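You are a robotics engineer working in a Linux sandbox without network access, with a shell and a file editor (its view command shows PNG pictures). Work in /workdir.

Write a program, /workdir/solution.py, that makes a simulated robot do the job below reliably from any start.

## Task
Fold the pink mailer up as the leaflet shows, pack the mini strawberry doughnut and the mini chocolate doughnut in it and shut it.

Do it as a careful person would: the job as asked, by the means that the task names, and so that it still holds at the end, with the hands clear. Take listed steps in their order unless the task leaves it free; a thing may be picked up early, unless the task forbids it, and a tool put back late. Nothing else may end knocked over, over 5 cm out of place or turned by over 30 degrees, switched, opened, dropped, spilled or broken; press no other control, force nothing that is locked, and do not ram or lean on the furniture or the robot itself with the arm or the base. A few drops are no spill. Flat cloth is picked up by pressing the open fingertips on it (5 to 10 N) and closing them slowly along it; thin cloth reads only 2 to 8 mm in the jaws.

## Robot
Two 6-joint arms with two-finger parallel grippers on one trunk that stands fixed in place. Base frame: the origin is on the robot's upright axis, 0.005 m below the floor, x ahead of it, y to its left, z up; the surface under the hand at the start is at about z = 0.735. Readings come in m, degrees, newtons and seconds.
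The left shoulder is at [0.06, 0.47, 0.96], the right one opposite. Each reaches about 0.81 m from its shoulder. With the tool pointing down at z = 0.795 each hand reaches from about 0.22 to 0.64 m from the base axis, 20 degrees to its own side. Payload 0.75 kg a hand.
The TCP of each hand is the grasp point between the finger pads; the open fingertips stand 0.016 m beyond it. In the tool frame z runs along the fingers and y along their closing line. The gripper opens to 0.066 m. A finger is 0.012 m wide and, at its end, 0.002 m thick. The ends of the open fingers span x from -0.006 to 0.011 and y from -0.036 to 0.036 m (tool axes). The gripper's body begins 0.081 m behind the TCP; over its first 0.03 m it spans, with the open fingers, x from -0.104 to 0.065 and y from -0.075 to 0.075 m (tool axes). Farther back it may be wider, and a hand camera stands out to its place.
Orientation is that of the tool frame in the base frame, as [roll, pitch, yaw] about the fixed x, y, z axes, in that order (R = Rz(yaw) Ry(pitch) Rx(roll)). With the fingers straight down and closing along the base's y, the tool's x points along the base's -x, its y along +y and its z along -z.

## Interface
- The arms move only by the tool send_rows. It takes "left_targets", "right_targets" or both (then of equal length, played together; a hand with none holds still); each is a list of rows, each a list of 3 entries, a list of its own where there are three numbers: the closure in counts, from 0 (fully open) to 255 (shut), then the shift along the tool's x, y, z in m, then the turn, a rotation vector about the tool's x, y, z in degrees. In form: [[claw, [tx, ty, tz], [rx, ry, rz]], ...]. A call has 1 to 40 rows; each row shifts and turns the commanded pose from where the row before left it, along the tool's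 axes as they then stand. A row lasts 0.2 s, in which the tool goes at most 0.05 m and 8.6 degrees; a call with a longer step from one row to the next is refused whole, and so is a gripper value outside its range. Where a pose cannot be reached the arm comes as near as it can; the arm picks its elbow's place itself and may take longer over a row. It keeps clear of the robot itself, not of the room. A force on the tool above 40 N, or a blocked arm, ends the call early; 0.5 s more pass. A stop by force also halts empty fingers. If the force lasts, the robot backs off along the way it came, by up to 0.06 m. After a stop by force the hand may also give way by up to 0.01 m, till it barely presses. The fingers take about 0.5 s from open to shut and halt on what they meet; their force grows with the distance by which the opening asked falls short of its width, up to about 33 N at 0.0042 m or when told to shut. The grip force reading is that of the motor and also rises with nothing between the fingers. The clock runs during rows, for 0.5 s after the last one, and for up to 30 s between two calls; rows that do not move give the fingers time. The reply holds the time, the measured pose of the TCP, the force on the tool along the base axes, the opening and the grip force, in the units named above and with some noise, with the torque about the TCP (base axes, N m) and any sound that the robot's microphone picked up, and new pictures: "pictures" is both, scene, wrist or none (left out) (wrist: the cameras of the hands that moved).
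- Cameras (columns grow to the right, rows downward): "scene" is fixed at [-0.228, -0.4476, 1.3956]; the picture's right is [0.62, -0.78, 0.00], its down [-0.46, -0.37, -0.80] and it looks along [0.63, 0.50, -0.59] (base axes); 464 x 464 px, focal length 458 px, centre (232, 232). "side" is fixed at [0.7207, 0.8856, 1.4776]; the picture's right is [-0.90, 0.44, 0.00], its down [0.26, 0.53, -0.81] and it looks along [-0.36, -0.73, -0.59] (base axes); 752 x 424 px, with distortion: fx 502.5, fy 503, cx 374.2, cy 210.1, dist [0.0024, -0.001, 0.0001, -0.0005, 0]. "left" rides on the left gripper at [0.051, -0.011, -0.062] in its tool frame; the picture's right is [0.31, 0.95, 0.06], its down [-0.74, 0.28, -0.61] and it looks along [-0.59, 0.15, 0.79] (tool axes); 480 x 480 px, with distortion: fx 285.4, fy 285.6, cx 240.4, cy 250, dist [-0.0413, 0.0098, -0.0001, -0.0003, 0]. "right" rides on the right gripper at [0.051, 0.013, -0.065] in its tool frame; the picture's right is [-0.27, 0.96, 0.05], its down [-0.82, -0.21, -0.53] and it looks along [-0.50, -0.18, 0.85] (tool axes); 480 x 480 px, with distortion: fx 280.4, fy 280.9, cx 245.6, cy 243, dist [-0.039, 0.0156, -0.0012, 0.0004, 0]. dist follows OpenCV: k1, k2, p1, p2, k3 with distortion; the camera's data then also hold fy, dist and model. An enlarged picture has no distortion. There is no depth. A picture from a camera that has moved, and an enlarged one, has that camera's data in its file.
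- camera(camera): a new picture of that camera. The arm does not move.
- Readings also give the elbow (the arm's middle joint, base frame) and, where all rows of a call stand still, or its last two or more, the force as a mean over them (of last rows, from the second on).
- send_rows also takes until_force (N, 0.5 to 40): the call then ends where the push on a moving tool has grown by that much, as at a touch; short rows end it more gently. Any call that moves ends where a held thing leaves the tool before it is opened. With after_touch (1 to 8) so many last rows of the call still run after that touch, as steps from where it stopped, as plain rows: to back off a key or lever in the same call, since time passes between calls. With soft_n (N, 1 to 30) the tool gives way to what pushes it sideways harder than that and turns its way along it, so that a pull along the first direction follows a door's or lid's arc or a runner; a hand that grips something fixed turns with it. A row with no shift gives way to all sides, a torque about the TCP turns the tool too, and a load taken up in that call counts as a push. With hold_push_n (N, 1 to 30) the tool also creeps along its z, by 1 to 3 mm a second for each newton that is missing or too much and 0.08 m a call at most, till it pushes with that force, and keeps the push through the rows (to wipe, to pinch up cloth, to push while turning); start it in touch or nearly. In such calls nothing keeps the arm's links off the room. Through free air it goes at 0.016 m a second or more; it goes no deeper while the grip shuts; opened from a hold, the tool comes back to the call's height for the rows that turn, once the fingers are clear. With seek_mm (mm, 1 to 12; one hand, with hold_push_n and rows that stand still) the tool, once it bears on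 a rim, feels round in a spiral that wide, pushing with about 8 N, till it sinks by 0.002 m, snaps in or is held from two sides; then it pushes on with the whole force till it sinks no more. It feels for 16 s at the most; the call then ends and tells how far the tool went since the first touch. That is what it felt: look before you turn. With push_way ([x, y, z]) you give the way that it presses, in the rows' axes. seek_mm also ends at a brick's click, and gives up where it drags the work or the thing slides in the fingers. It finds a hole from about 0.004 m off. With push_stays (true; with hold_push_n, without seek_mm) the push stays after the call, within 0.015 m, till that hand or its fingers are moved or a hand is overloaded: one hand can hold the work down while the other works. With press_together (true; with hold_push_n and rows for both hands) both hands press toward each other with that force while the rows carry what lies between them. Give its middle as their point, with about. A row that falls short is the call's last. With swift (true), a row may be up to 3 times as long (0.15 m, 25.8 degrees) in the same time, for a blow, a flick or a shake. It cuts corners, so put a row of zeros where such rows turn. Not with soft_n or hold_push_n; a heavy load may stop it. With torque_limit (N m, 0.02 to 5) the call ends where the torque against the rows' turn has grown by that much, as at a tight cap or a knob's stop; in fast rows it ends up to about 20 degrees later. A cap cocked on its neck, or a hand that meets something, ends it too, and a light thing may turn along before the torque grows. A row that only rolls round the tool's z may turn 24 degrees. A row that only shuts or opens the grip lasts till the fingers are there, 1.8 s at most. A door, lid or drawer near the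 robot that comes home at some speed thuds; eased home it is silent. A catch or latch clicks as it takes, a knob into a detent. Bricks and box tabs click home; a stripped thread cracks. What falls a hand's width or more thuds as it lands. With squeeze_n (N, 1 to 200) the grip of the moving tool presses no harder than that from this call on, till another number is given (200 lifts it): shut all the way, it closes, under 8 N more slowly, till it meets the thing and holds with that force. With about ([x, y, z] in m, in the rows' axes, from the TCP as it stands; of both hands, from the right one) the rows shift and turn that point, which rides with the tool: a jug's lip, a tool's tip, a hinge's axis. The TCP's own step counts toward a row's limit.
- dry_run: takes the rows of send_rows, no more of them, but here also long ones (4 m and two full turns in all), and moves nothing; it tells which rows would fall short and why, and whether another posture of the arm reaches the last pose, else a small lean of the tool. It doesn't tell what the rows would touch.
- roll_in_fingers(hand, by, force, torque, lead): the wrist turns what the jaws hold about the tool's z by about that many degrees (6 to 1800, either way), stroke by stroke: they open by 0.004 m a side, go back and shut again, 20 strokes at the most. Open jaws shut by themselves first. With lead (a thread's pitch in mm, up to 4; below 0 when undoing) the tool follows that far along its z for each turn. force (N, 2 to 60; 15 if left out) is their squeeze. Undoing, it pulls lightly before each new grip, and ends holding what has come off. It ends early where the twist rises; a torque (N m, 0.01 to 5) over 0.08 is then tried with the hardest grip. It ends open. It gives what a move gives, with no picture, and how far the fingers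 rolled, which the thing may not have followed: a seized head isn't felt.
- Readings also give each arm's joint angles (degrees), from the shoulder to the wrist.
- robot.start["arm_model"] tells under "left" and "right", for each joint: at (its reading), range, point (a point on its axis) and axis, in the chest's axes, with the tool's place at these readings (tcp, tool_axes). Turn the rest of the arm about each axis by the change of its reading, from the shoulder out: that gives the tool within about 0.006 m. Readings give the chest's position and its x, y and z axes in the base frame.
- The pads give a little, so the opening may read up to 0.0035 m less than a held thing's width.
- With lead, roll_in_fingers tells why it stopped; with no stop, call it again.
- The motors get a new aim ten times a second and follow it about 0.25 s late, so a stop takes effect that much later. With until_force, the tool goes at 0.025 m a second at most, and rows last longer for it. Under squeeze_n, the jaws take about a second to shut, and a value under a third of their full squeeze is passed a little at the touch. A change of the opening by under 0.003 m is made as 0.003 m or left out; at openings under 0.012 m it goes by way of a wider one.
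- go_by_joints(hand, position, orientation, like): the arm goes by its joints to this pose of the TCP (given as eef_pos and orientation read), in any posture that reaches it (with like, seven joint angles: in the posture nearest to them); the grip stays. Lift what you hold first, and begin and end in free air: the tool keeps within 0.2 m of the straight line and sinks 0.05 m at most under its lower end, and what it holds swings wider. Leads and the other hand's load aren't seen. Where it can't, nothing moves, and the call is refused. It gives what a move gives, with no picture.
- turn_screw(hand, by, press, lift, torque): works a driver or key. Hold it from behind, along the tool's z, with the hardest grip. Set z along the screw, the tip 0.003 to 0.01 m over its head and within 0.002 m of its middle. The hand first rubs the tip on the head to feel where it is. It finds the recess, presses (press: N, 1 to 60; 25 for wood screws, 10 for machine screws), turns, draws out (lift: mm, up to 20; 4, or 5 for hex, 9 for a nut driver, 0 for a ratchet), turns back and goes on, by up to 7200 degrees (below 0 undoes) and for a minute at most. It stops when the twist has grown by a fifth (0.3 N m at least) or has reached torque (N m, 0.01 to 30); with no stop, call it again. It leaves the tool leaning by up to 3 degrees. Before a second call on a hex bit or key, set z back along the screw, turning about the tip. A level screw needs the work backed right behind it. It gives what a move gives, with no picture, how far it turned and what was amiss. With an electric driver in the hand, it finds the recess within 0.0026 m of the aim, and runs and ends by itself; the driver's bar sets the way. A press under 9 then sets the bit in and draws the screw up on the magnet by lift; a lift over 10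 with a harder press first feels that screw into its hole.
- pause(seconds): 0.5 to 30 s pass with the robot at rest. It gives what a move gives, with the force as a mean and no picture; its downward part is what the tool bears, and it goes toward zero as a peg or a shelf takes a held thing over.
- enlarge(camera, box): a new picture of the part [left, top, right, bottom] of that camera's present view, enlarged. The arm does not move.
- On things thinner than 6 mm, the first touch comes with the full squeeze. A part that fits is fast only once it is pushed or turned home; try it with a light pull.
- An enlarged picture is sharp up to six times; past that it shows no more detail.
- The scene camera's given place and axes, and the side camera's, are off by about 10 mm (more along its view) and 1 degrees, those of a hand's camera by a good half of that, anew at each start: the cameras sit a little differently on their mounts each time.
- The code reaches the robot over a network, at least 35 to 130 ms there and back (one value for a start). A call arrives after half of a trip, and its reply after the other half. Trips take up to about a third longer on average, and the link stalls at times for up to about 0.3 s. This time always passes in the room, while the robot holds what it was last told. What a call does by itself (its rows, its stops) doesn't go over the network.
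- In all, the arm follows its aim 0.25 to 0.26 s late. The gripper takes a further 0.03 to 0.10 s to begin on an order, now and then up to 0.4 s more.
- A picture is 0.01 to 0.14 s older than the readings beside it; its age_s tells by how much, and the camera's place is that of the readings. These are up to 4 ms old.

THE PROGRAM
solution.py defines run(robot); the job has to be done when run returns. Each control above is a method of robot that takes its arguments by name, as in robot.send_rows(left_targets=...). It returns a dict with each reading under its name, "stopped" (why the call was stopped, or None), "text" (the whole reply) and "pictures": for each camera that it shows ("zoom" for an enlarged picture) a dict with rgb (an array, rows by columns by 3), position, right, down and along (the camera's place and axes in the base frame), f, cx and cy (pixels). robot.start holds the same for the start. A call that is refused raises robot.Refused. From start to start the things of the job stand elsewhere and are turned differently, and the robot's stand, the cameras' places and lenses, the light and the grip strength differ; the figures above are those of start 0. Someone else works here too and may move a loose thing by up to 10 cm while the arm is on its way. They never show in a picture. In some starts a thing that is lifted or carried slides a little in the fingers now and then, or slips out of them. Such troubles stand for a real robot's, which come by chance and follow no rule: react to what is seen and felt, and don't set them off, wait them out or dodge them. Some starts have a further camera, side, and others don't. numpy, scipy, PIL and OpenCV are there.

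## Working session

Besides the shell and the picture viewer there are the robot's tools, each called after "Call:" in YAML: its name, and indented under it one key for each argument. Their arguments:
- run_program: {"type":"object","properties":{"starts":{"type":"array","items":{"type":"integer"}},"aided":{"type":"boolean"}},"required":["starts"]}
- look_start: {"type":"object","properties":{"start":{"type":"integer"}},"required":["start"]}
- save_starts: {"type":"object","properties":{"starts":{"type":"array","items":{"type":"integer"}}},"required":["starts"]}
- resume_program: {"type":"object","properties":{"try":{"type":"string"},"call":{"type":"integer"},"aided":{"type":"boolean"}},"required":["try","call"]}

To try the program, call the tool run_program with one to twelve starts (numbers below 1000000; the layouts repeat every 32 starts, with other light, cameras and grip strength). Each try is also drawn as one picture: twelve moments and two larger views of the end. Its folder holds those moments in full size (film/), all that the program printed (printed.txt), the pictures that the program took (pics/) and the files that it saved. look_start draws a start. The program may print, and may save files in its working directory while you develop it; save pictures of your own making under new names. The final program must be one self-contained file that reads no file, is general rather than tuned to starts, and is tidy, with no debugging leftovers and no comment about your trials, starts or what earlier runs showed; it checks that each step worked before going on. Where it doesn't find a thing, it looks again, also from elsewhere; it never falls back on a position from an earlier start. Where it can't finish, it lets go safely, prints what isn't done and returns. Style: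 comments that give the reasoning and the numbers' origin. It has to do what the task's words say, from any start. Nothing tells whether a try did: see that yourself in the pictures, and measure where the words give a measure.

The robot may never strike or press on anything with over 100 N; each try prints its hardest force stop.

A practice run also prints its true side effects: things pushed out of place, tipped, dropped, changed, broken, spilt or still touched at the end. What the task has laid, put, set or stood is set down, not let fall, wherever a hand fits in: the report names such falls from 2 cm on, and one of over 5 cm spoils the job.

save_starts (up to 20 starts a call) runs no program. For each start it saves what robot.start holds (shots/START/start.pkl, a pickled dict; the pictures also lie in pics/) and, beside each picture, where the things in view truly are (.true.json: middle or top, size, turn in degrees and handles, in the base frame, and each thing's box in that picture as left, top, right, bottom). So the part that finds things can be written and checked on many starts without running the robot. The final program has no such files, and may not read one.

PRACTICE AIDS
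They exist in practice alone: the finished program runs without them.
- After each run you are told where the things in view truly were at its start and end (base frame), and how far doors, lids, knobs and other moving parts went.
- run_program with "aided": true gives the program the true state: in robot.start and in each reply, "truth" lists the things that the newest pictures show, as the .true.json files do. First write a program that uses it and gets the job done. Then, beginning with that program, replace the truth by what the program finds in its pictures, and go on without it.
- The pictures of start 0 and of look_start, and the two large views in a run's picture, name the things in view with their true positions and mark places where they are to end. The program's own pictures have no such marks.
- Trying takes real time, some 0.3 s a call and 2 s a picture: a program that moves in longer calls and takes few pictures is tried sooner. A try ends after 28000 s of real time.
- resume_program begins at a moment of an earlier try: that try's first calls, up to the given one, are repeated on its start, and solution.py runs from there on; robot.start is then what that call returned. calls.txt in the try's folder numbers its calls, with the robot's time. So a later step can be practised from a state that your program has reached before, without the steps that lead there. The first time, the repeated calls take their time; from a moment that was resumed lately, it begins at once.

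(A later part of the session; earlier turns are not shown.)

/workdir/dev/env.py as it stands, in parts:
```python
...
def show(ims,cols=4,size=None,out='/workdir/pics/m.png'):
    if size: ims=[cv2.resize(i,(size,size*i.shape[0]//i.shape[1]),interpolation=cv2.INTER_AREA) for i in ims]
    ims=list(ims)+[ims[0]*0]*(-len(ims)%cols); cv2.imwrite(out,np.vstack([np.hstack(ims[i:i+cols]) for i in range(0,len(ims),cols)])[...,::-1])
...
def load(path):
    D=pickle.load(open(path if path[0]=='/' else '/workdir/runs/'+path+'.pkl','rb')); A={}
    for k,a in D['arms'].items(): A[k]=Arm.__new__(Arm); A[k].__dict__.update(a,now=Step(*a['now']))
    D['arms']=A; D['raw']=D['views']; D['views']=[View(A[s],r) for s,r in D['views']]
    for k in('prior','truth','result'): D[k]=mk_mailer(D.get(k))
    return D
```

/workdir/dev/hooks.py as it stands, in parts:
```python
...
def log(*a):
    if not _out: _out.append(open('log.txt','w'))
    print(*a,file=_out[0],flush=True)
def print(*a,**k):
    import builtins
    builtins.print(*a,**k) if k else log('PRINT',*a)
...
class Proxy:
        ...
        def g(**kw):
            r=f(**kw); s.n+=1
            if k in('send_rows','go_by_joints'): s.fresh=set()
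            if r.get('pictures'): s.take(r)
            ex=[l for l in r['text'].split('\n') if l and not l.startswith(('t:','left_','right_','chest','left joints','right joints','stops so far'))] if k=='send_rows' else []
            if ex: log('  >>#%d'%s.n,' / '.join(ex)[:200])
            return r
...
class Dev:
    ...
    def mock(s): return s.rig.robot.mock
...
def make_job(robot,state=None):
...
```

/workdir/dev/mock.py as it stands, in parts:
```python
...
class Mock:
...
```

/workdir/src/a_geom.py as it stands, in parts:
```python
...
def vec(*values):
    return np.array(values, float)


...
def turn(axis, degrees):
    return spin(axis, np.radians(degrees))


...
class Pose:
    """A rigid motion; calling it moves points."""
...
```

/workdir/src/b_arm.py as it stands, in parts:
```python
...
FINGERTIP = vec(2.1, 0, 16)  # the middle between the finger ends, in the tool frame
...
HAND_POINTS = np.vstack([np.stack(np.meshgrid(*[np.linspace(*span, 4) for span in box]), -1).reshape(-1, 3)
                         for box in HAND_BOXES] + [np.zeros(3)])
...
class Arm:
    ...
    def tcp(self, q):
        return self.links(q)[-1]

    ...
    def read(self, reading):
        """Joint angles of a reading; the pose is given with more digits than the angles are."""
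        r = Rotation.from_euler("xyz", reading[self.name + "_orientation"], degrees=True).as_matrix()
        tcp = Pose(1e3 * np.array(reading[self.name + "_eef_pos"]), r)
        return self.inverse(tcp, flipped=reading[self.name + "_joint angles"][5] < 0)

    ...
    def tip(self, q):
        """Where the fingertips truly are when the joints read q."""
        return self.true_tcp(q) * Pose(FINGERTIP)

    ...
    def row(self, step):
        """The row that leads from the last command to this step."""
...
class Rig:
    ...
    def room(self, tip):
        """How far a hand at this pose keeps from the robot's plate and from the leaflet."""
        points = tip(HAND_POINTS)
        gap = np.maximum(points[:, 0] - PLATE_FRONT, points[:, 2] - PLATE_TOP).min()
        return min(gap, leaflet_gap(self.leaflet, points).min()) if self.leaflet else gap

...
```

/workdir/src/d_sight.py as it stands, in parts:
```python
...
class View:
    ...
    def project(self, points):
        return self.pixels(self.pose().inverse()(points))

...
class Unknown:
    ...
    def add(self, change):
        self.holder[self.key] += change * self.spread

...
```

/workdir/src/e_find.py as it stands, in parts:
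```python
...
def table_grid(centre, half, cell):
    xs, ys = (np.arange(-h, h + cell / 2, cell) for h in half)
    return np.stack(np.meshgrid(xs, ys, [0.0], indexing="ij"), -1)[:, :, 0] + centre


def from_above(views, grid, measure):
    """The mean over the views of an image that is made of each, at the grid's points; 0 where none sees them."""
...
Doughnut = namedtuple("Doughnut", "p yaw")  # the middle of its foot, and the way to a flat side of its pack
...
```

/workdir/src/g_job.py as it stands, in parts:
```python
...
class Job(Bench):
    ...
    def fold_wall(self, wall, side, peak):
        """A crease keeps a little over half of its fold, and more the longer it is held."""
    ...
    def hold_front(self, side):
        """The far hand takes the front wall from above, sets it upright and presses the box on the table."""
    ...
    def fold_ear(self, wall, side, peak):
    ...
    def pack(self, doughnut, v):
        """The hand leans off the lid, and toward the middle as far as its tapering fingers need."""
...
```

```bash
cd /workdir && for s in 2 3 5 9 10 16 22 26 28; do echo "== $s"; dev/lg 067 $s | grep -E "PRINT|>>|picked|under|nut|squar|Trouble|Error|place|seat|inside" | grep -v "left the tool; the comm" | cut -c1-170; done; cat shots/0/pics/000_scene.true.json | python3 -c "
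import json,sys
for t in json.load(sys.stdin):
    if isinstance(t,dict) and 'dough' in t.get('name',''): print(t)
"
```

```text
== 2
nut [454 152] [452 157 153]
nut [358 -300] [347 -301 204]
place 0.0 side 1 table -372.0 flat 264.0
nut [452 157] [452 157 150]
under [-1 0]
 picked#131 e[3 -5 1] w50.8 | (269.1 -46.6 -1.8) 
nut [580 230] [584 230 144]
nut [347 -301] [347 -301 204]
under [-1 1]
 picked#192 e[2 -3 -1] w50.4 | (269.7 -4.5 -0.8) 
nut [430 -360] [434 -361 201]
 >>#301 left hand out of reach, approached as far as the arm can: row 15 (row 15: the arm would meet the robot's body; short by 0.007 m and 1.0 degrees)
PRINT a move was refused: it found no way there; nothing moved
 >>#330 left hand out of reach, approached as far as the arm can: row 15 (row 15: the arm would meet the robot's body; short by 0.014 m and 3.0 degrees)
PRINT a move was refused: it found no way there; nothing moved
 >>#359 left hand out of reach, approached as far as the arm can: row 15 (row 15: the arm would meet the robot's body; short by 0.016 m and 3.0 degrees)
PRINT a move was cut short: out of reach
fold:1633 < raise_walls:1749 < exp:2002 Trouble('it is not so that the crease front is folded')
== 3
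nut [394 -188] [398 -193 0]
nut [334 312] [330 317 129]
place 45.0 side -1 table -404.0 flat 260.0
nut [398 -193] [398 -193 3]
under [-1 -1]
 picked#162 e[-1 -1 -1] w50.6 | (258.5 50.2 1.4) 
nut [490 -230] [492 -229 6]
nut [330 317] [330 316 141]
under [0 0]
 picked#192 e[-1 -1 -0] w53.7 | (258.4 50.1 1.4) 
nut [430 410] [431 410 147]
 >>#386 right hand out of reach, approached as far as the arm can: row 5 (row 5: the arm would meet the robot's body; short by 0.005 m and 0.0 degrees)
PRINT a move was refused: it found no way there; nothing moved
 >>#415 right hand out of reach, approached as far as the arm can: row 5 (row 5: the arm would meet the robot's body; short by 0.009 m and 0.0 degrees)
PRINT a move was refused: it found no way there; nothing moved
 >>#444 right hand out of reach, approached as far as the arm can: row 5 (row 5: the arm would meet the robot's body; short by 0.011 m and 0.0 degrees)
PRINT a move was refused: it found no way there; nothing moved
fold:1633 < fold_ears:1754 < exp:2002 Trouble("it is not so that the crease ('front ear', -1) is folded")
== 5
nut [498 -176] [498 -188 294]
nut [238 392] [232 379 312]
place -45.0 side -1 table -400.0 flat 273.0
nut [498 -188] [498 -188 291]
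under [-1 -1]
 picked#162 e[1 -2 0] w51.3 | (285.4 -38.8 6.7) 
nut [580 -180] [582 -179 261]
 >>#302 stopped in row 13 (right hand): the force on the tool passed its limit at 49 N (the readings are from after the stop); the commanded pose is now the measured one
PRINT a move was cut short: stopped in row 13 (right hand): the force on the tool passed its limit at 49 N (the readings are from after the stop); the commanded pose is n
 >>#417 right hand out of reach, approached as far as the arm can: row 5 (row 5: the arm would meet the robot's body; short by 0.011 m and 0.0 degrees)
PRINT a move was refused: it found no way there; nothing moved
 >>#446 right hand out of reach, approached as far as the arm can: row 5 (row 5: the arm would meet the robot's body; short by 0.012 m and 0.0 degrees)
PRINT a move was refused: it found no way there; nothing moved
 >>#475 right hand out of reach, approached as far as the arm can: row 5 (row 5: the arm would meet the robot's body; short by 0.014 m and 0.0 degrees)
PRINT a move was refused: it found no way there; nothing moved
fold:1633 < fold_ears:1754 < exp:2002 Trouble("it is not so that the crease ('front ear', -1) is folded")
== 9
nut [494 176] [493 178 123]
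nut [290 -300] [294 -295 48]
place -30.0 side -1 table -444.0 flat 274.0
nut [294 -295] [294 -296 48]
under [0 -1]
 picked#131 e[-1 -0 -0] w50.9 | (274.2 -35.1 -16.7) 
nut [430 -390] [435 -388 48]
 >>#438 heard: click
 >>#483 heard: click
PRINT the right hand has no room at [481 -191 833]
PRINT the right hand has no room at [479 -190 833]
PRINT the right hand has no room at [478 -189 832]
fold:1633 < finish_box:1764 < exp:2002 Trouble('it is not so that the crease back is folded')
== 10
nut [294 -332] [288 -338 186]
nut [502 204] [489 203 216]
place -30.0 side 1 table -356.0 flat 260.0
nut [288 -338] [288 -338 186]
under [-1 -1]
 picked#162 e[-1 -1 -1] w50.4 | (260.6 -30.9 1.8) 
nut [430 -390] [433 -389 147]
nut [489 203] [489 203 219]
under [-1 0]
 picked#192 e[-1 -0 -1] w51.0 | (260.6 -30.9 1.8) 
nut [490 250] [491 251 219]
 >>#468 heard: click
 squared#535 e[0 3 -7] w0.0 | (358.5 -23.7 4.8) tilt4 front=91 back=77 Lw=2
square_up#552 0.81 (363.6 -25.7 1.0) ERR Lo-7 Ro-7
 squared#571 e[-7 -2 -5] w0.0 | (356.1 -26.6 3.8) tilt3 back=90
square_up#588 0.76 (358.3 -28.1 1.8) ERR Lo-6
seat_tabs#595 0.65 (359.1 -30.5 0.5) Lw=0 Lt=95 Li=84 ERR [0.7 2.5 -0.8] Lt-16
 seated#601 e[-2 -2 -2] w45.8 e[1 1 -2] w46.4 | (360.3 -28.3 1.2) Rt=92 Ri=87
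seat_tabs#617 0.76 (360.8 -28.0 1.4) ERR 
nut [433 -389] [433 -389 150]
under [-1 -1]
 picked#630 e[-2 -1 -1] w51.2 | (360.8 -28.1 1.4) 
inside [-0 -35] true [2 -36]
nut [491 251] [491 251 219]
under [-1 0]
 picked#664 e[0 0 -0] w50.8 | (358.3 -28.8 1.1) 
inside [2 -44] true [3 -38] [1 29]
save:1954 < exp:2002 PicklingError("Can't pickle <class '<run_path>.Doughnut'>: import of module '<run_path>' failed")
== 16
nut [514 284] [504 286 207]
nut [438 -256] [426 -263 201]
place 60.0 side -1 table -432.0 flat 310.0
nut [504 286] [504 286 207]
under [1 1]
 picked#125 e[-1 -1 -2] w51.0 | (337.2 100.9 13.5) 
nut [530 290] [532 288 210]
nut [426 -263] [426 -263 201]
under [-1 1]
 picked#186 e[-1 -0 -2] w50.2 | (318.0 65.2 2.9) 
nut [430 -300] [431 -301 201]
 >>#380 right hand out of reach, approached as far as the arm can: row 6 (row 6: the arm would meet the robot's body; short by 0.006 m and 0.0 degrees)
PRINT a move was refused: it found no way there; nothing moved
 >>#409 right hand out of reach, approached as far as the arm can: row 5 (row 5: the arm would meet the robot's body; short by 0.004 m and 0.0 degrees)
PRINT a move was refused: it found no way there; nothing moved
 >>#438 right hand out of reach, approached as far as the arm can: row 6 (row 6: the arm would meet the robot's body; short by 0.013 m and 0.0 degrees)
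PRINT a move was refused: it found no way there; nothing moved
fold:1633 < fold_ears:1754 < exp:2002 Trouble("it is not so that the crease ('front ear', -1) is folded")
== 22
nut [322 -336] [314 -335 213]
nut [418 84] [422 82 66]
place 0.0 side 1 table -460.0 flat 277.0
nut [422 82] [422 83 66]
under [-2 0]
 picked#125 e[1 -1 1] w52.1 | (277.0 -94.0 -17.0) 
nut [580 150] [580 150 69]
nut [314 -335] [314 -335 216]
under [-1 0]
 picked#217 e[1 -1 0] w50.6 | (289.7 -2.8 -3.8) 
nut [310 -430] [312 -431 213]
 squared#562 e[-0 3 -4] w0.0 | (357.8 -3.0 3.5) tilt5 front=91 back=77 Lw=2
square_up#579 0.71 (362.2 -6.3 -0.3) ERR Ro-7
 squared#598 e[-1 1 -2] w0.0 | (351.2 -5.1 3.8) tilt5 Lw=4 Lt=82
square_up#615 0.72 (356.3 -8.5 0.4) Lw=1 ERR Lo-7 Ro-7
 squared#631 e[-0 3 -4] w0.0 | (345.9 -8.5 4.0) tilt5 Lw=4
square_up#648 0.72 (350.3 -11.3 0.9) Lw=1 ERR Ro-7
fold:1633 < finish_box:1764 < exp:2002 Trouble('it is not so that the crease back is folded')
== 26
nut [486 -80] [488 -87 6]
nut [458 400] [464 393 297]
place 30.0 side 1 table -492.0 flat 310.0
nut [488 -87] [488 -87 9]
under [0 -1]
 picked#110 e[1 -4 6] w65.9 | (337.6 200.6 -4.6) 
PRINT a doughnut has been missed or has slipped out
nut [514 -144] [518 -150 6]
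nut [458 400] [464 393 297]
 squared#520 e[-2 3 -5] w0.0 | (358.7 31.8 5.7) tilt5 front=91 back=77
square_up#537 0.78 (363.0 30.1 1.7) ERR [-1.4 0.8 -0] Ro-9
 squared#553 e[-0 2 -5] w0.0 | (350.6 31.3 6.1) tilt5 Lw=3
square_up#570 0.80 (354.2 27.8 3.1) Lw=1 Lt=83 ERR [-1.4 0.5 0.1] Lo-6 Ro-8
 squared#586 e[0 3 -4] w0.0 | (343.1 28.3 7.2) tilt5 Lw=4 Rt=82
square_up#603 0.80 (347.9 25.5 3.9) Lw=1 ERR [-1.7 0.3 -0.2] Lo-6 Ro-8
fold:1633 < finish_box:1764 < exp:2002 Trouble('it is not so that the crease back is folded')
== 28
nut [534 -316] [536 -324 0]
nut [518 104] [508 104 204]
place -45.0 side -1 table -400.0 flat 310.0
nut [536 -324] [536 -324 0]
under [0 0]
 picked#110 e[-1 -3 -2] w58.1 | (381.6 -122.4 -9.6) 
nut [540 -340] [541 -342 0]
nut [508 104] [508 104 204]
under [0 1]
 picked#140 e[-2 -1 -3] w51.8 | (381.4 -122.3 -9.6) 
nut [510 140] [512 141 204]
 >>#483 heard: click
 >>#528 heard: click
 squared#548 e[-7 -3 -4] w0.0 | (352.6 -46.0 -2.6) tilt5 front=91 back=89
square_up#565 0.68 (353.4 -45.4 -2.1) ERR flap+5
seat_tabs#572 0.73 (353.6 -44.1 -1.6) Rt=95 Ri=84 ERR Ro-6 Rt-15
 seated#578 e[0 -1 -2] w45.6 e[0 1 -3] w45.6 | (353.5 -44.3 -1.5) Lw=-2 Lt=94 Li=86
seat_tabs#594 0.73 (353.2 -44.2 -1.7) ERR flap+6
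nut [541 -342] [541 -341 345]
under [0 -1]
 picked#607 e[1 -2 1] w61.6 | (353.2 -44.1 -1.7) 
PRINT a doughnut has been missed or has slipped out
inside true
nut [538 -332] [540 -339 342]
nut [514 156] [512 141 204]
nut [540 -339] [540 -339 345]
under [0 -1]
 picked#672 e[3 -0 1] w55.4 | (353.2 -44.2 -1.6) 
inside [-1 -39] true [-2 -37]
nut [512 141] [512 141 204]
under [-2 0]
 picked#706 e[2 -1 1] w51.6 | (349.9 -44.2 -1.1) 
inside [-4 26] [-3 -43] true [-1 29] [-2 -39]
save:1954 < exp:2002 PicklingError("Can't pickle <class '<run_path>.Doughnut'>: import of module '<run_path>' failed")
```

```bash
cd /workdir && cat > /tmp/a.py <<'E'
exec(open('/workdir/dev/env.py').read())
D=load(glob.glob('/workdir/runs/067_start0/under_*.pkl')[0])
for t in D['raw'][-1][1]['truth']:
    if 'dough' in t['name']: print(t)
for f in sorted(glob.glob('/workdir/runs/067_start*/nut_*.pkl')):
    D=pickle.load(open(f,'rb'))
    if not D['found']: continue
    T=[t for s,r in D['views'] for t in r['truth'] if 'dough' in t['name']]
    if not T: continue
    t=min(T[::-1],key=lambda t:np.linalg.norm(1e3*np.array(t['centre'][:2])-D['found'][0][:2]))
    print(f.split('/')[3][9:],f[-8:-4],t['name'][5:9],(D['found'][0][:2]-1e3*np.array(t['centre'][:2])).round(0),round((D['found'][1]-t['yaw']+180)%360-180),t.get('tilt'),end=' | ')
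E
python3 /tmp/a.py
```

```text
{'name': 'mini strawberry doughnut', 'centre': [0.538, 0.159, 0.749], 'size': [0.051, 0.051, 0.029], 'yaw': 105.0, 'tilt': 0, 'foot_top_z': [0.735, 0.764]}
{'name': 'mini chocolate doughnut', 'centre': [0.361, -0.367, 0.749], 'size': [0.051, 0.051, 0.029], 'yaw': -119.0, 'tilt': 0, 'foot_top_z': [0.735, 0.764]}
0 0092 choc [3. 2.] 83 0 | 0 0100 stra [1. 2.] 104 0 | 0 0112 choc [3. 2.] 83 0 | 0 0152 choc [3. 3.] 83 0 | 0 0160 stra [1. 2.] 104 0 | 0 0168 stra [1. 2.] 107 0 | 0 0190 stra [1. 3.] 96 0 | 0 0264 choc [4. 3.] 83 0 | 0 0286 choc [4. 3.] 83 0 | 0 0703 stra [1. 3.] 96 0 | 0 0738 choc [4. 3.] 83 0 | 10 0104 stra [2. 2.] 89 0 | 10 0112 choc [4. 1.] 83 0 | 10 0155 stra [2. 2.] 89 0 | 10 0177 stra [3. 2.] 82 0 | 10 0185 choc [4. 1.] 86 0 | 10 0207 choc [4. 0.] 87 0 | 10 0623 stra [3. 2.] 85 0 | 10 0657 choc [4. 0.] 87 0 | 14 0255 stra [2. 1.] 92 0 | 14 0263 choc [4. 1.] 114 0 | 14 0275 choc [5. 0.] 114 0 | 14 0300 choc [4. 0.] 104 0 | 14 0786 stra [3. 1.] 92 0 | 14 0822 choc [4. 0.] 86 0 | 14 0872 choc [2. 0.] 85 0 | 14 0880 choc [2. 0.] 88 0 | 16 0098 choc [-5.  3.] 87 0 | 16 0106 stra [-4.  2.] 90 0 | 16 0118 choc [-5.  3.] 87 0 | 16 0140 choc [-6.  2.] 89 0 | 16 0179 stra [-4.  2.] 90 0 | 16 0201 stra [-3.  3.] 90 0 | 2 0104 choc [ 0. -4.] 89 0 | 2 0112 stra [-4. -3.] 88 0 | 2 0124 choc [ 0. -4.] 86 0 | 2 0146 choc [ 1. -6.] 84 0 | 2 0185 stra [-4. -3.] 88 0 | 2 0207 stra [-5. -4.] 87 0 | 22 0098 choc [1. 0.] 85 0 | 22 0106 stra [ 4. -2.] 83 0 | 22 0118 stra [ 4. -1.] 83 0 | 22 0140 stra [ 4. -2.] 63 0 | 22 0210 choc [1. 0.] 88 0 | 22 0232 choc [ 0. -1.] 87 0 | 26 0083 choc [ 0. -1.] 40 0 | 26 0091 stra [ 0. -2.] 94 0 | 26 0103 choc [ 0. -1.] 43 0 | 26 0148 choc [ 0. -1.] 44 0 | 26 0156 stra [ 0. -2.] 94 0 | 28 0083 choc [3. 2.] 66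 0 | 28 0091 stra [1. 4.] 97 0 | 28 0103 choc [3. 2.] 66 0 | 28 0125 choc [3. 1.] 68 0 | 28 0133 stra [1. 4.] 97 0 | 28 0155 stra [0. 3.] 97 0 | 28 0600 choc [3. 2.] 53 0 | 28 0649 choc [3. 3.] 70 0 | 28 0657 stra [0. 3.] 97 0 | 28 0665 choc [3. 3.] 73 0 | 28 0699 stra [0. 3.] 97 0 | 29 0086 choc [-3. -1.] 25 0 | 29 0094 stra [-2.  1.] 79 0 | 29 0137 choc [-4.  0.] 25 0 | 29 0159 choc [-2. -1.] 46 0 | 29 0603 stra [-3.  1.] 76 0 | 29 0635 choc [-2. -1.] 46 0 | 3 0104 stra [2. 2.] 90 0 | 3 0112 choc [0. 2.] 67 0 | 3 0155 stra [2. 2.] 93 0 | 3 0177 stra [3. 2.] 95 0 | 3 0185 choc [0. 1.] 79 0 | 3 0207 choc [0. 2.] 85 0 | 5 0104 stra [-3.  0.] 99 0 | 5 0112 choc [-2.  0.] 34 0 | 5 0155 stra [-3.  0.] 96 0 | 5 0177 stra [-2.  1.] 94 0 | 9 0104 choc [-2.  6.] 83 0 | 9 0112 stra [5. 6.] 87 0 | 9 0124 stra [5. 5.] 87 0 | 9 0146 stra [7. 7.] 89 0 | 
```

```bash
cd /workdir && cat > /tmp/a.py <<'E'
exec(open('/workdir/dev/env.py').read())
ims=[]
for f in ('0/nut_0112','26/nut_0103','29/nut_0137','5/nut_0112','28/nut_0600','14/nut_0275','22/nut_0140','29/nut_0603','0/nut_0168','3/nut_0112','16/nut_0098','9/nut_0112'):
    D=load('067_start'+f); v=D['views'][0]; c=v.project(D['found'][0]+16*Z).astype(int)
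    im=np.clip(D['raw'][0][1]['pictures'][v.arm.name]['rgb']*1.1,0,255).astype('u1')
    ims.append(cv2.resize(im[c[1]-65:c[1]+65,c[0]-65:c[0]+65],(325,325),interpolation=cv2.INTER_CUBIC))
show(ims,4)
E
python3 /tmp/a.py
```

```text
(no output)
```

View /workdir/pics/m.png

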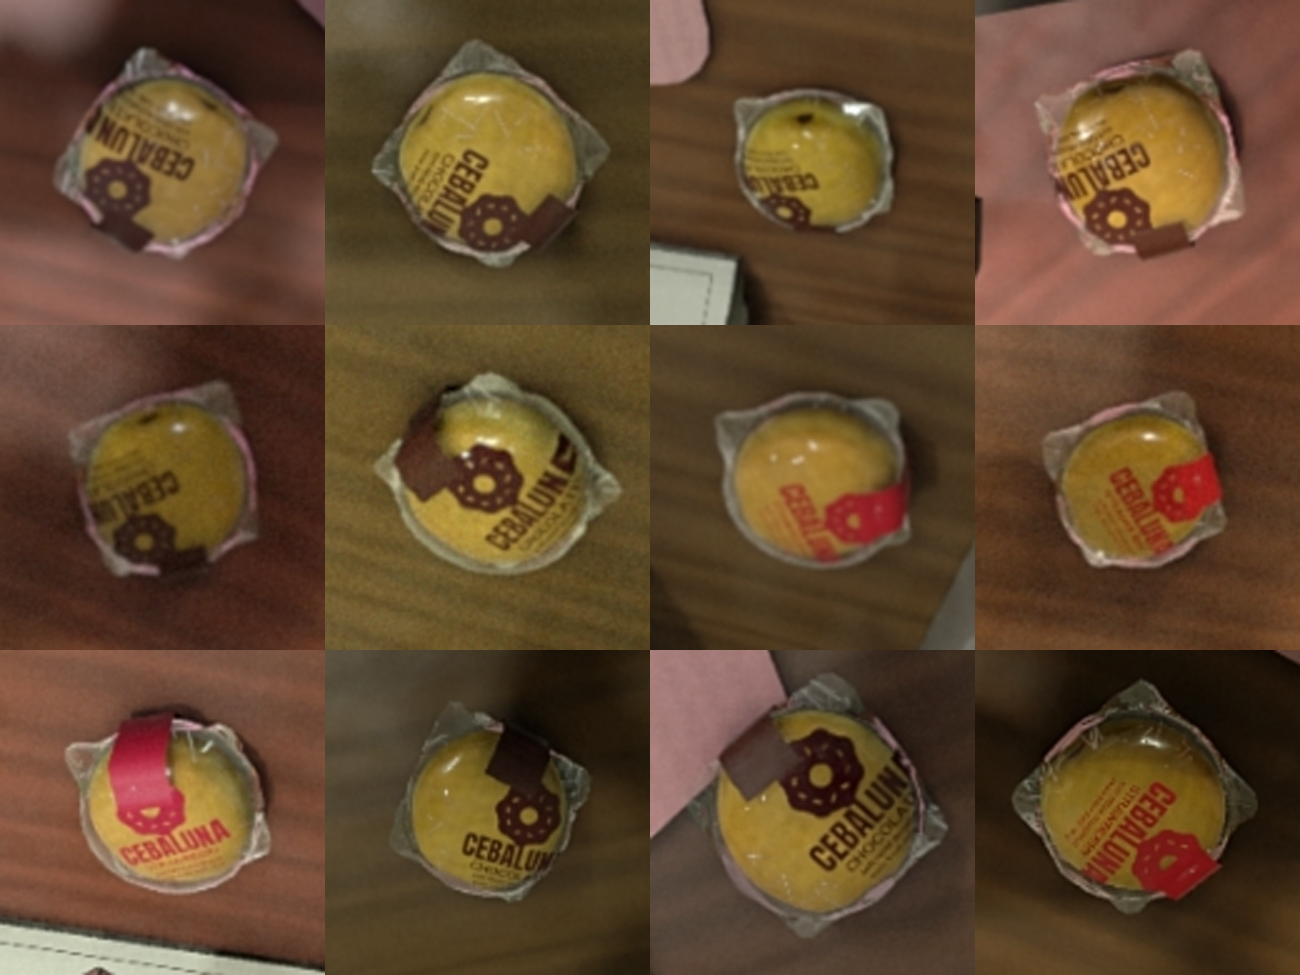

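```bash
cd /workdir && ls runs/067_start14 | grep -v pkl; ls runs/067_start14/film | head -20 | tr '\n' ' '; sed -n '826,834p;884,892p' runs/067_start14/calls.txt | cut -c1-330
```

```text
calls.txt
film
film.png
log.txt
pics
printed.txt
solution.py
00_0s.png 01_199s.png 02_639s.png 03_816s.png 04_1052s.png 05_1121s.png 06_1281s.png 07_1407s.png 08_1550s.png 09_1733s.png 10_1926s.png 11_2115s.png 826 1437.2 s send_rows
827 1441.2 s send_rows
828 1441.2 s camera
829 1441.3 s camera
830 1442.9 s send_rows
831 1445.8 s send_rows
832 1446.6 s go_by_joints
833 1448.6 s send_rows
834 1449.3 s go_by_joints
884 1523.2 s send_rows
885 1527.1 s send_rows
886 1527.2 s camera
887 1527.3 s camera
888 1528.9 s send_rows
889 1531.9 s send_rows
890 1532.7 s go_by_joints
891 1534.7 s send_rows
892 1535.5 s go_by_joints
```

```bash
cd /workdir && cat > /tmp/a.py <<'E'
exec(open('/workdir/dev/mock.py').read())
j=make_job(Mock(14,False),'067_start14/box')
print(j.rig.leaflet.p, j.table_sides, j.mailer.place)
pl=j.rig.play
def play(paths,**k):
    for a,p in paths.items():
        if p[-1].width==0: print([np.r_[a.tip(s.q).p-(0,0,j.mailer.place[2]),np.degrees(np.arctan2(*a.tip(s.q).r[1::-1,1]))].round().astype(int).tolist() for s in p][:14])
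    pl(paths,**k)
j.rig.play=play
d=Doughnut(vec(566,153,j.mailer.place[2]),252); j.doughnuts=[d]; j.pack(d,29)
E
python3 /tmp/a.py | head -5; grep -c . runs/067_start14/printed.txt; python3 - <<'E'
import pickle,glob
for s in (0,2,3,5,9,10,14,16,22,26,28,29):
    fs=sorted(glob.glob('/workdir/runs/067_start%d/see_*.pkl'%s)); out=[]
    for f in fs[:14]:
        D=pickle.load(open(f,'rb'))
        r=D['views'][0][1]; out.append(max(r['left_gripper_force'],r['right_gripper_force']))
    print(s,max(out),end=' | ')
E
```

```text
PRINT [ 575.3 -197.9  730.6] (-412.0, 388.0) [354.9 -48.7 730.6   3.8]
PRINT [[566, 153, 5, -108], [566, 153, 5, -108], [566, 153, 5, -108], [566, 153, 5, -108], [566, 153, 5, -108], [566, 153, 5, -108], [566, 153, 5, -108], [566, 153, 5, -108], [566, 153, 5, -108], [566, 153, 5, -108], [566, 153, 5, -108]]
PRINT [[566, 153, 5, -108], [566, 153, 12, -108], [566, 153, 18, -108], [566, 153, 25, -108]]
PRINT [[552, 162, 25, -105], [537, 171, 24, -102], [522, 181, 24, -99], [505, 191, 24, -96], [487, 202, 24, -93], [468, 214, 24, -91], [449, 226, 24, -88], [428, 218, 24, -85], [408, 212, 24, -83], [387, 207, 24, -80], [367, 203, 24, -77], [348, 201, 25, -74], [328, 200, 25, -71]]
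PRINT [[328, 191, 32, -71], [327, 182, 39, -71], [327, 173, 47, -71], [326, 164, 54, -71], [326, 155, 61, -71], [325, 146, 68, -71], [325, 137, 76, -71], [324, 129, 83, -71], [324, 120, 90, -71], [324, 108, 90, -71], [325, 96, 90, -71], [326, 85, 90, -71], [327, 73, 90, -71], [328, 61, 90, -71]]
0
0 26.0 | 2 26.3 | 3 33.2 | 5 21.4 | 9 30.8 | 10 33.6 | 14 33.5 | 16 28.4 | 22 33.1 | 26 26.3 | 28 22.1 | 29 31.5 | Traceback (most recent call last):
  File "/tmp/a.py", line 10, in <module>
    d=Doughnut(vec(566,153,j.mailer.place[2]),252); j.doughnuts=[d]; j.pack(d,29)
                                                                     ~~~~~~^^^^^^
  File "/workdir/src/g_job.py", line 364, in pack
    hand.move(To((-2, v, CARD + 5 + 0.35 * abs(tilt))), pace=5)
    ~~~~~~~~~^^^^^^^^^^^^^^^^^^^^^^^^^^^^^^^^^^^^^^^^^^^^^^^^^^
  File "/workdir/src/b_arm.py", line 338, in move
    self.rig.play({self.arm: steps + steps[-1:] * round(dwell / 0.2)}, **options)
    ~~~~~~~~~~~~~^^^^^^^^^^^^^^^^^^^^^^^^^^^^^^^^^^^^^^^^^^^^^^^^^^^^^^^^^^^^^^^^
  File "/tmp/a.py", line 7, in play
    if p[-1].width==0: print([np.r_[a.tip(s.q).p-(0,0,j.mailer.place[2]),np.degrees(np.arctan2(*a.tip(s.q).r[1::-1,1]))].round().astype(int).tolist() for s in p][:14])
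                       ~~~~~^^^^^^^^^^^^^^^^^^^^^^^^^^^^^^^^^^^^^^^^^^^^^^^^^^^^^^^^^^^^^^^^^^^^^^^^^^^^^^^^^^^^^^^^^^^^^^^^^^^^^^^^^^^^^^^^^^^^^^^^^^^^^^^^^^^^^^^^^^^
  File "hooks", line 16, in print
  File "hooks", line 13, in log
  File "hooks", line 16, in print
BrokenPipeError: [Errno 32] Broken pipe
Exception ignored on flushing sys.stdout:
BrokenPipeError: [Errno 32] Broken pipe
```

```bash
cd /workdir && dev/lg 067 5 | sed -n '14,30p' | cut -c1-150; dev/lg 067 2 | tail -16 | cut -c1-150; cat > /tmp/a.py <<'E'
exec(open('/workdir/dev/mock.py').read())
import builtins
for s in (3,5,16,0,9,10,14,22,26,28,29):
    j=make_job(Mock(s,False),'067_start%d/walls'%s); out=[]
    for side in (1,-1):
        arm=j.rig.arms[side]; rec=[]; row=arm.row
        def r2(step):
            r=row(step); P=(arm.tcp(arm.command)*Pose(FINGERTIP))(HAND_POINTS); g=np.hypot(np.maximum(P[:,0]-168,0),np.maximum(np.maximum(P[:,2]-833,785-P[:,2]),0)); k=g.argmin()
            rec.append((round(g[k]),len(rec),k//64,P[k].round().astype(int).tolist(),round(j.rig.room(arm.tip(step.q))))); return r
        j.hold_front(side); arm.row=r2; j.fold_ear('front',side,156); arm.row=row; out.append(min(rec))
    builtins.print(s,j.mailer.place[[0,1,3]],*out)
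E
python3 /tmp/a.py
```

```text
slide#183 0.86 (285.4 -38.8 6.6) ERR 
 slid#194 e[-3 1 -1] w0.0 e[1 2 -1] w0.0 | (279.6 -43.4 2.5) 
slide_to#210 0.86 (279.7 -42.6 2.4) ERR 
set_out#214 0.87 (279.7 -42.6 2.4) ERR 
SAVED out 214
hold_floor#221 0.78 (279.7 -42.6 2.4) ERR 
scoop_wall#234 0.77 (279.9 -42.3 2.7) Rbe=28 ERR 
 gripped#244 e[-1 1 -3] w2.3 e[-1 1 -0] w0.0 | (277.8 -43.1 1.4) back=65 Rbe=6
 free#252 e[-1 1 -3] w2.3 | (277.8 -43.3 1.7) 
 up#255 e[0 -0 -1] w2.3 | (278.0 -42.7 2.0) tilt1 back=98
 dragged#260 e[-1 -1 -1] w2.3 | (348.9 -44.3 -0.1) 
 down#263 e[1 -0 -1] w1.9 | (356.1 -45.1 -0.8) back=53
bring_to#276 0.84 (356.2 -45.1 -0.8) Rbe=15 ERR 
hold_floor#283 0.74 (356.3 -45.2 -0.8) back=50 ERR 
scoop_wall#296 0.73 (356.4 -44.3 -1.2) Rfe=27 ERR Rfe-18
 >>#302 stopped in row 13 (right hand): the force on the tool passed its limit at 49 N (the readings are from after the stop); the commanded pose is n
PRINT a move was cut short: stopped in row 13 (right hand): the force on the tool passed its limit at 49 N (the readings are from after the stop); the
 down#262 e[1 -1 1] w1.8 | (355.5 0.7 0.3) tilt1 back=54
bring_to#275 0.91 (355.3 0.8 0.1) Lbe=14 ERR Lbe-13
hold_floor#282 0.83 (355.3 0.3 0.1) back=51 ERR 
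scoop_wall#295 0.85 (356.1 -1.8 1.1) Lfe=27 ERR [-0.6 1.5 -0.3] Lfe+5
 >>#301 left hand out of reach, approached as far as the arm can: row 15 (row 15: the arm would meet the robot's body; short by 0.007 m and 1.0 degree
PRINT a move was refused: it found no way there; nothing moved
achieve#317 0.91 (356.1 -1.5 1.1) ERR 
hold_floor#324 0.87 (356.1 -1.7 1.1) ERR [-0.5 1.5 -0.2]
 >>#330 left hand out of reach, approached as far as the arm can: row 15 (row 15: the arm would meet the robot's body; short by 0.014 m and 3.0 degree
PRINT a move was refused: it found no way there; nothing moved
achieve#346 0.93 (356.0 -1.9 1.1) ERR 
hold_floor#353 0.86 (355.9 -2.2 1.1) ERR [-0.8 1.5 -0.3]
 >>#359 left hand out of reach, approached as far as the arm can: row 15 (row 15: the arm would meet the robot's body; short by 0.016 m and 3.0 degree
PRINT a move was cut short: out of reach
achieve#376 0.92 (355.3 -2.5 1.0) ERR 
fold:1633 < raise_walls:1749 < exp:2002 Trouble('it is not so that the crease front is folded')
3 [356.5  46.2  -1.7] (33, 35, 2, [201, 296, 831], 30) (15, 30, 2, [183, -193, 834], 16)
5 [356.3 -42.9  -1.5] (36, 30, 2, [204, 199, 830], 29) (14, 33, 2, [182, -298, 830], 16)
16 [355.8  68.6  -0.7] (35, 36, 2, [203, 315, 825], 25) (19, 26, 2, [187, -227, 831], 20)
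0 [359.6  11.7  -0. ] (30, 32, 2, [198, 250, 835], 26) (27, 32, 2, [195, -229, 834], 26)
9 [355.7 -30.7  -0.5] (29, 29, 2, [197, 243, 832], 24) (21, 33, 2, [189, -270, 830], 20)
10 [358.3 -28.2   0.8] (26, 29, 2, [194, 225, 837], 21) (20, 34, 2, [188, -274, 835], 28)
14 [360.5 -46.    2.3] (25, 25, 2, [193, 256, 831], 17) (35, 34, 2, [203, -297, 824], 37)
22 [356.   -8.3   0.2] (26, 30, 2, [194, 244, 827], 21) (23, 29, 2, [191, -293, 832], 24)
26 [358.8  29.6   1.1] (25, 33, 2, [193, 267, 835], 21) (35, 31, 2, [202, -213, 835], 30)Traceback (most recent call last):
  File "/tmp/a.py", line 10, in <module>
    j.hold_front(side); arm.row=r2; j.fold_ear('front',side,156); arm.row=row; out.append(min(rec))
    ~~~~~~~~~~~~^^^^^^
  File "/workdir/src/g_job.py", line 178, in hold_front
    self.take_front(far)
    ~~~~~~~~~~~~~~~^^^^^
  File "/workdir/src/g_job.py", line 185, in take_front
    far.move(way.back(0, 36), pace=12)
    ~~~~~~~~^^^^^^^^^^^^^^^^^^^^^^^^^^
  File "/workdir/src/b_arm.py", line 337, in move
    steps = self.path(ways, pace)
  File "/workdir/src/b_arm.py", line 329, in path
    q, before = self.solve(here.p + t * (p - here.p), between, q[4] < 0), q
                ~~~~~~~~~~^^^^^^^^^^^^^^^^^^^^^^^^^^^^^^^^^^^^^^^^^^^^^^
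  File "/workdir/src/b_arm.py", line 300, in solve
    return self.arm.solve(tip, flipped)
           ~~~~~~~~~~~~~~^^^^^^^^^^^^^^
  File "/workdir/src/b_arm.py", line 99, in solve
    raise Trouble(f"the {self.name} hand cannot reach {tip.p.round()} (joints {np.degrees(q).round()})")
Trouble: the right hand cannot reach [ 288. -104.  798.] (joints [  54.   18.  132.  132.   12. -172.])
```

```bash
cd /workdir && dev/lg 067 5 | sed -n '31,38p' | cut -c1-150; cat > /tmp/a.py <<'E'
exec(open('/workdir/dev/mock.py').read())
import builtins
for s in (2,3,5,16,0,9,10,14,22,26,28,29):
    j=make_job(Mock(s,False),'067_start%d/out'%s); out=[]; side=j.side; j.mailer.place=j.place+(2,0,0,0); j.mailer.angles.update({'back':50,('front ear',side):27})
    arm=j.rig.arms[side]; rec=[]; row=arm.row
    def r2(step):
        r=row(step); P=(arm.tcp(arm.command)*Pose(FINGERTIP))(HAND_POINTS); g=np.hypot(np.maximum(P[:,0]-168,0),np.maximum(np.maximum(P[:,2]-833,785-P[:,2]),0)); k=g.argmin()
        rec.append((round(g[k]),len(rec),k//64,P[k].round().astype(int).tolist(),round(j.rig.room(arm.tip(step.q))),np.degrees(step.q).round().astype(int).tolist(),round(arm.tip(step.q).p[2]-j.place[2]))); return r
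    arm.row=r2; j.fold_wall('front',side,137); arm.row=row; out.append(min(rec))
    builtins.print(s,side,*out,np.degrees(arm.q_error))
E
python3 /tmp/a.py
```

```text
achieve#319 0.84 (356.4 -44.5 -1.1) ERR 
hold_floor#326 0.77 (356.5 -44.5 -1.1) ERR 
 gripped#336 e[1 2 -2] w2.7 e[1 1 -0] w0.0 | (358.5 -43.8 0.0) front=66 back=48 Rfe=7
 free#344 e[0 2 -2] w2.7 | (358.5 -43.8 -0.5) 
 peak#348 e[1 1 0] w2.7 | (358.7 -43.5 -1.0) front=136 Lfe=-2 Rfe=-1
 down#351 e[-0 -0 0] w2.7 | (355.6 -42.8 -1.3) front=80 Rfe=8
fold_wall#362 0.83 (355.7 -42.8 -1.3) ERR 
 peak#372 e[-0 0 -0] w1.9 | (354.2 -42.7 -1.7) back=136 Lbe=-2 Rfe=9 Rbe=-2
2 1 (1, 89, 0, [169, 177, 823], 18, [-49, 36, 133, 39, -55, 17], 55) [ 1.1 -0.6 -0.  -5.1 -0.   0.9]
3 -1 (14, 89, 0, [182, -134, 835], 18, [53, 34, 127, -33, -47, -17], 55) [-0.1 -0.7  0.   1.3 -0.5  4. ]
5 -1 (12, 91, 0, [180, -221, 834], 18, [41, 33, 141, -40, -61, -21], 55) [-0.1 -0.  -0.5  0.3  1.9  0.6]
16 -1 (14, 86, 0, [182, -106, 836], 18, [55, 36, 125, -31, -48, -11], 55) [-0.1 -0.1 -0.2  1.   1.4 -2.7]
0 -1 (14, 89, 0, [182, -177, 836], 18, [48, 33, 134, -36, -53, -17], 55) [ 0.1 -0.1 -0.1  1.2 -0.9  0.7]
9 -1 (14, 92, 0, [182, -208, 832], 18, [43, 34, 139, -40, -57, -17], 55) [ 0.3 -0.3 -0.2  1.3 -1.  -1.9]
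10 1 (18, 89, 0, [184, 143, 841], 18, [-52, 34, 129, 34, -48, 12], 55) [ 0.  -0.2  0.  -0.7 -1.6  1.9]
14 1 (22, 89, 0, [190, 147, 830], 18, [-51, 35, 129, 31, -50, 17], 55) [-0.6 -0.5 -0.1  1.7 -0.6 -1.6]
22 1 (19, 90, 0, [187, 179, 820], 18, [-47, 36, 133, 35, -54, 21], 55) [-0.4 -0.2 -0.1  0.2 -1.4 -3.2]
26 1 (19, 90, 0, [187, 207, 837], 18, [-43, 32, 139, 38, -57, 20], 55) [-0.4  0.1 -0.2  1.2 -0.1 -2.2]
28 -1 (15, 90, 0, [183, -222, 827], 18, [41, 34, 140, -41, -59, -22], 55) [ 0.  -0.1  0.2  0.4 -0.9  1.3]
29 -1 (18, 91, 0, [186, -205, 835], 18, [43, 33, 138, -38, -58, -21], 55) [ 0.2 -0.2  0.3 -0.7  0.6  2.4]
```

```bash
cd /workdir && cat > dev/nuts.py <<'E'
exec(open('/workdir/dev/env.py').read())
def nut_cases(pat='067_start*/nut_*'):
    seen=set()
    for f in sorted(glob.glob('/workdir/runs/%s.pkl'%pat)):
        D=load(f); p=D['found'][0] if D['found'] else D['near']
        T=[t for s,r in D['raw'] for t in r['truth'] if 'dough' in t['name'] and np.linalg.norm(1e3*np.array(t['centre'][:2])-p[:2])<20]
        if not T: continue
        t=T[-1]; key=(f.split('/')[3],t['yaw'],*t['centre'])
        if key in seen: continue
        seen.add(key); yield f.split('/')[3][9:]+'/'+f[-8:-4],D['views'][-2:] if 'nut_' in f else D['views'][-1:],p,t['yaw'],D
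E
cat > /tmp/a.py <<'E'
exec(open('/workdir/dev/nuts.py').read())
ims=[]; acc=[]
for pat in('067_start*/nut_*','067_start*/under_*'):
  C=list(nut_cases(pat)); print(len(C))
  for z in(0,4,8,12):
    A=[]
    for n,V,p,yaw,D in C:
        g=Pose(p,turn(Z,yaw))(table_grid((0,0,z),(45,45),.3)); b=from_above(V,g,lambda v:np.log(v.rgb[...,2])); A.append(b-np.median(b[:20]))
    ims.append(np.repeat(np.clip(np.median(A,0)*250+100,0,255).astype('u1')[...,None],3,2))
for n,V,p,yaw,D in C[::7][:4]: ims.append(cv2.resize(np.clip(V[0].rgb*1.2,0,255).astype('u1'),ims[0].shape[1::-1]))
show(ims,4,280)
E
python3 /tmp/a.py
```

```text
46
32
```

View /workdir/pics/m.png

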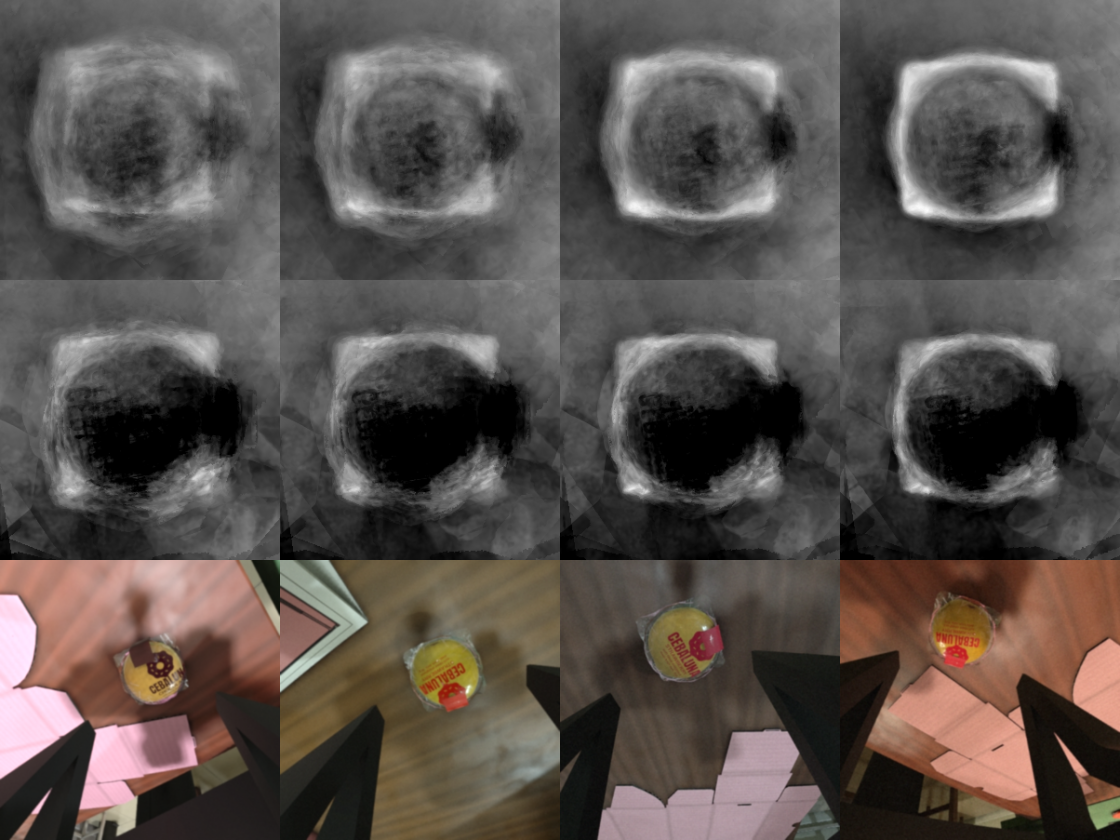

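```bash
cd /workdir && cat > /tmp/a.py <<'E'
exec(open('/workdir/dev/nuts.py').read())
def yaw_of(views,foot,mode,z=13,clip=.3):
    angles=np.arange(0,360,3)
    spokes=foot+z*Z+np.array([[turn(Z,a)[:,0]*r for r in range(27,42)] for a in angles])
    f={0:lambda v:np.log(v.rgb[...,2]),1:lambda v:np.log(v.rgb[...,2]/v.rgb[...,0]),2:lambda v:np.log(v.rgb[...,2]**2/v.rgb[...,0])}[mode]
    b=from_above(views,spokes,f); s=np.clip(b[:,2:7].mean(1)-b[:,11:].mean(1),0,clip)
    s=gaussian_filter1d(s.reshape(4,-1).mean(0),2,mode='wrap')
    return 3*s.argmax()+45
for pat in('067_start*/nut_*','067_start*/under_*'):
  C=list(nut_cases(pat))
  for mode in(0,1,2):
   for clip in(.15,.3,.6):
    e=np.array([(yaw_of(V,p,mode,13,clip)-yaw+45)%90-45 for n,V,p,yaw,D in C]); print(pat[11:14],mode,clip,np.median(e),np.sort(abs(e))[-6:],C[abs(e).argmax()][0])
E
python3 /tmp/a.py
```

```text
nut 0 0.15 1.0 [3. 5. 5. 5. 6. 7.] 2/0104
nut 0 0.3 1.0 [3. 3. 3. 5. 5. 6.] 2/0207
nut 0 0.6 1.0 [3. 3. 3. 4. 5. 5.] 3/0112
nut 1 0.15 1.0 [ 4.  4.  5. 18. 35. 42.] 22/0232
nut 1 0.3 1.0 [ 3.  3.  7. 18. 35. 41.] 2/0112
nut 1 0.6 1.0 [ 3.  3.  4. 21. 35. 44.] 2/0112
nut 2 0.15 1.0 [5. 5. 6. 6. 7. 8.] 3/0112
nut 2 0.3 1.0 [3. 4. 5. 5. 5. 6.] 2/0207
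nut 2 0.6 1.0 [3. 3. 3. 3. 5. 5.] 3/0112
und 0 0.15 1.0 [ 5.  5.  6.  7.  7. 41.] 2/0188
und 0 0.3 1.0 [ 4.  4.  4.  5.  5. 41.] 2/0188
und 0 0.6 1.0 [ 4.  5.  8. 11. 38. 39.] 5/0158
und 1 0.15 1.0 [ 6.  7.  9.  9. 17. 30.] 28/0106
und 1 0.3 1.0 [12. 12. 16. 17. 33. 36.] 28/0106
und 1 0.6 -1.0 [17. 18. 33. 36. 37. 43.] 22/0121
und 2 0.15 1.0 [ 5.  6.  6.  6.  7. 10.] 14/0825
und 2 0.3 1.0 [4. 5. 6. 6. 7. 7.] 14/0825
und 2 0.6 1.0 [4. 4. 5. 5. 5. 6.] 0/0706
```

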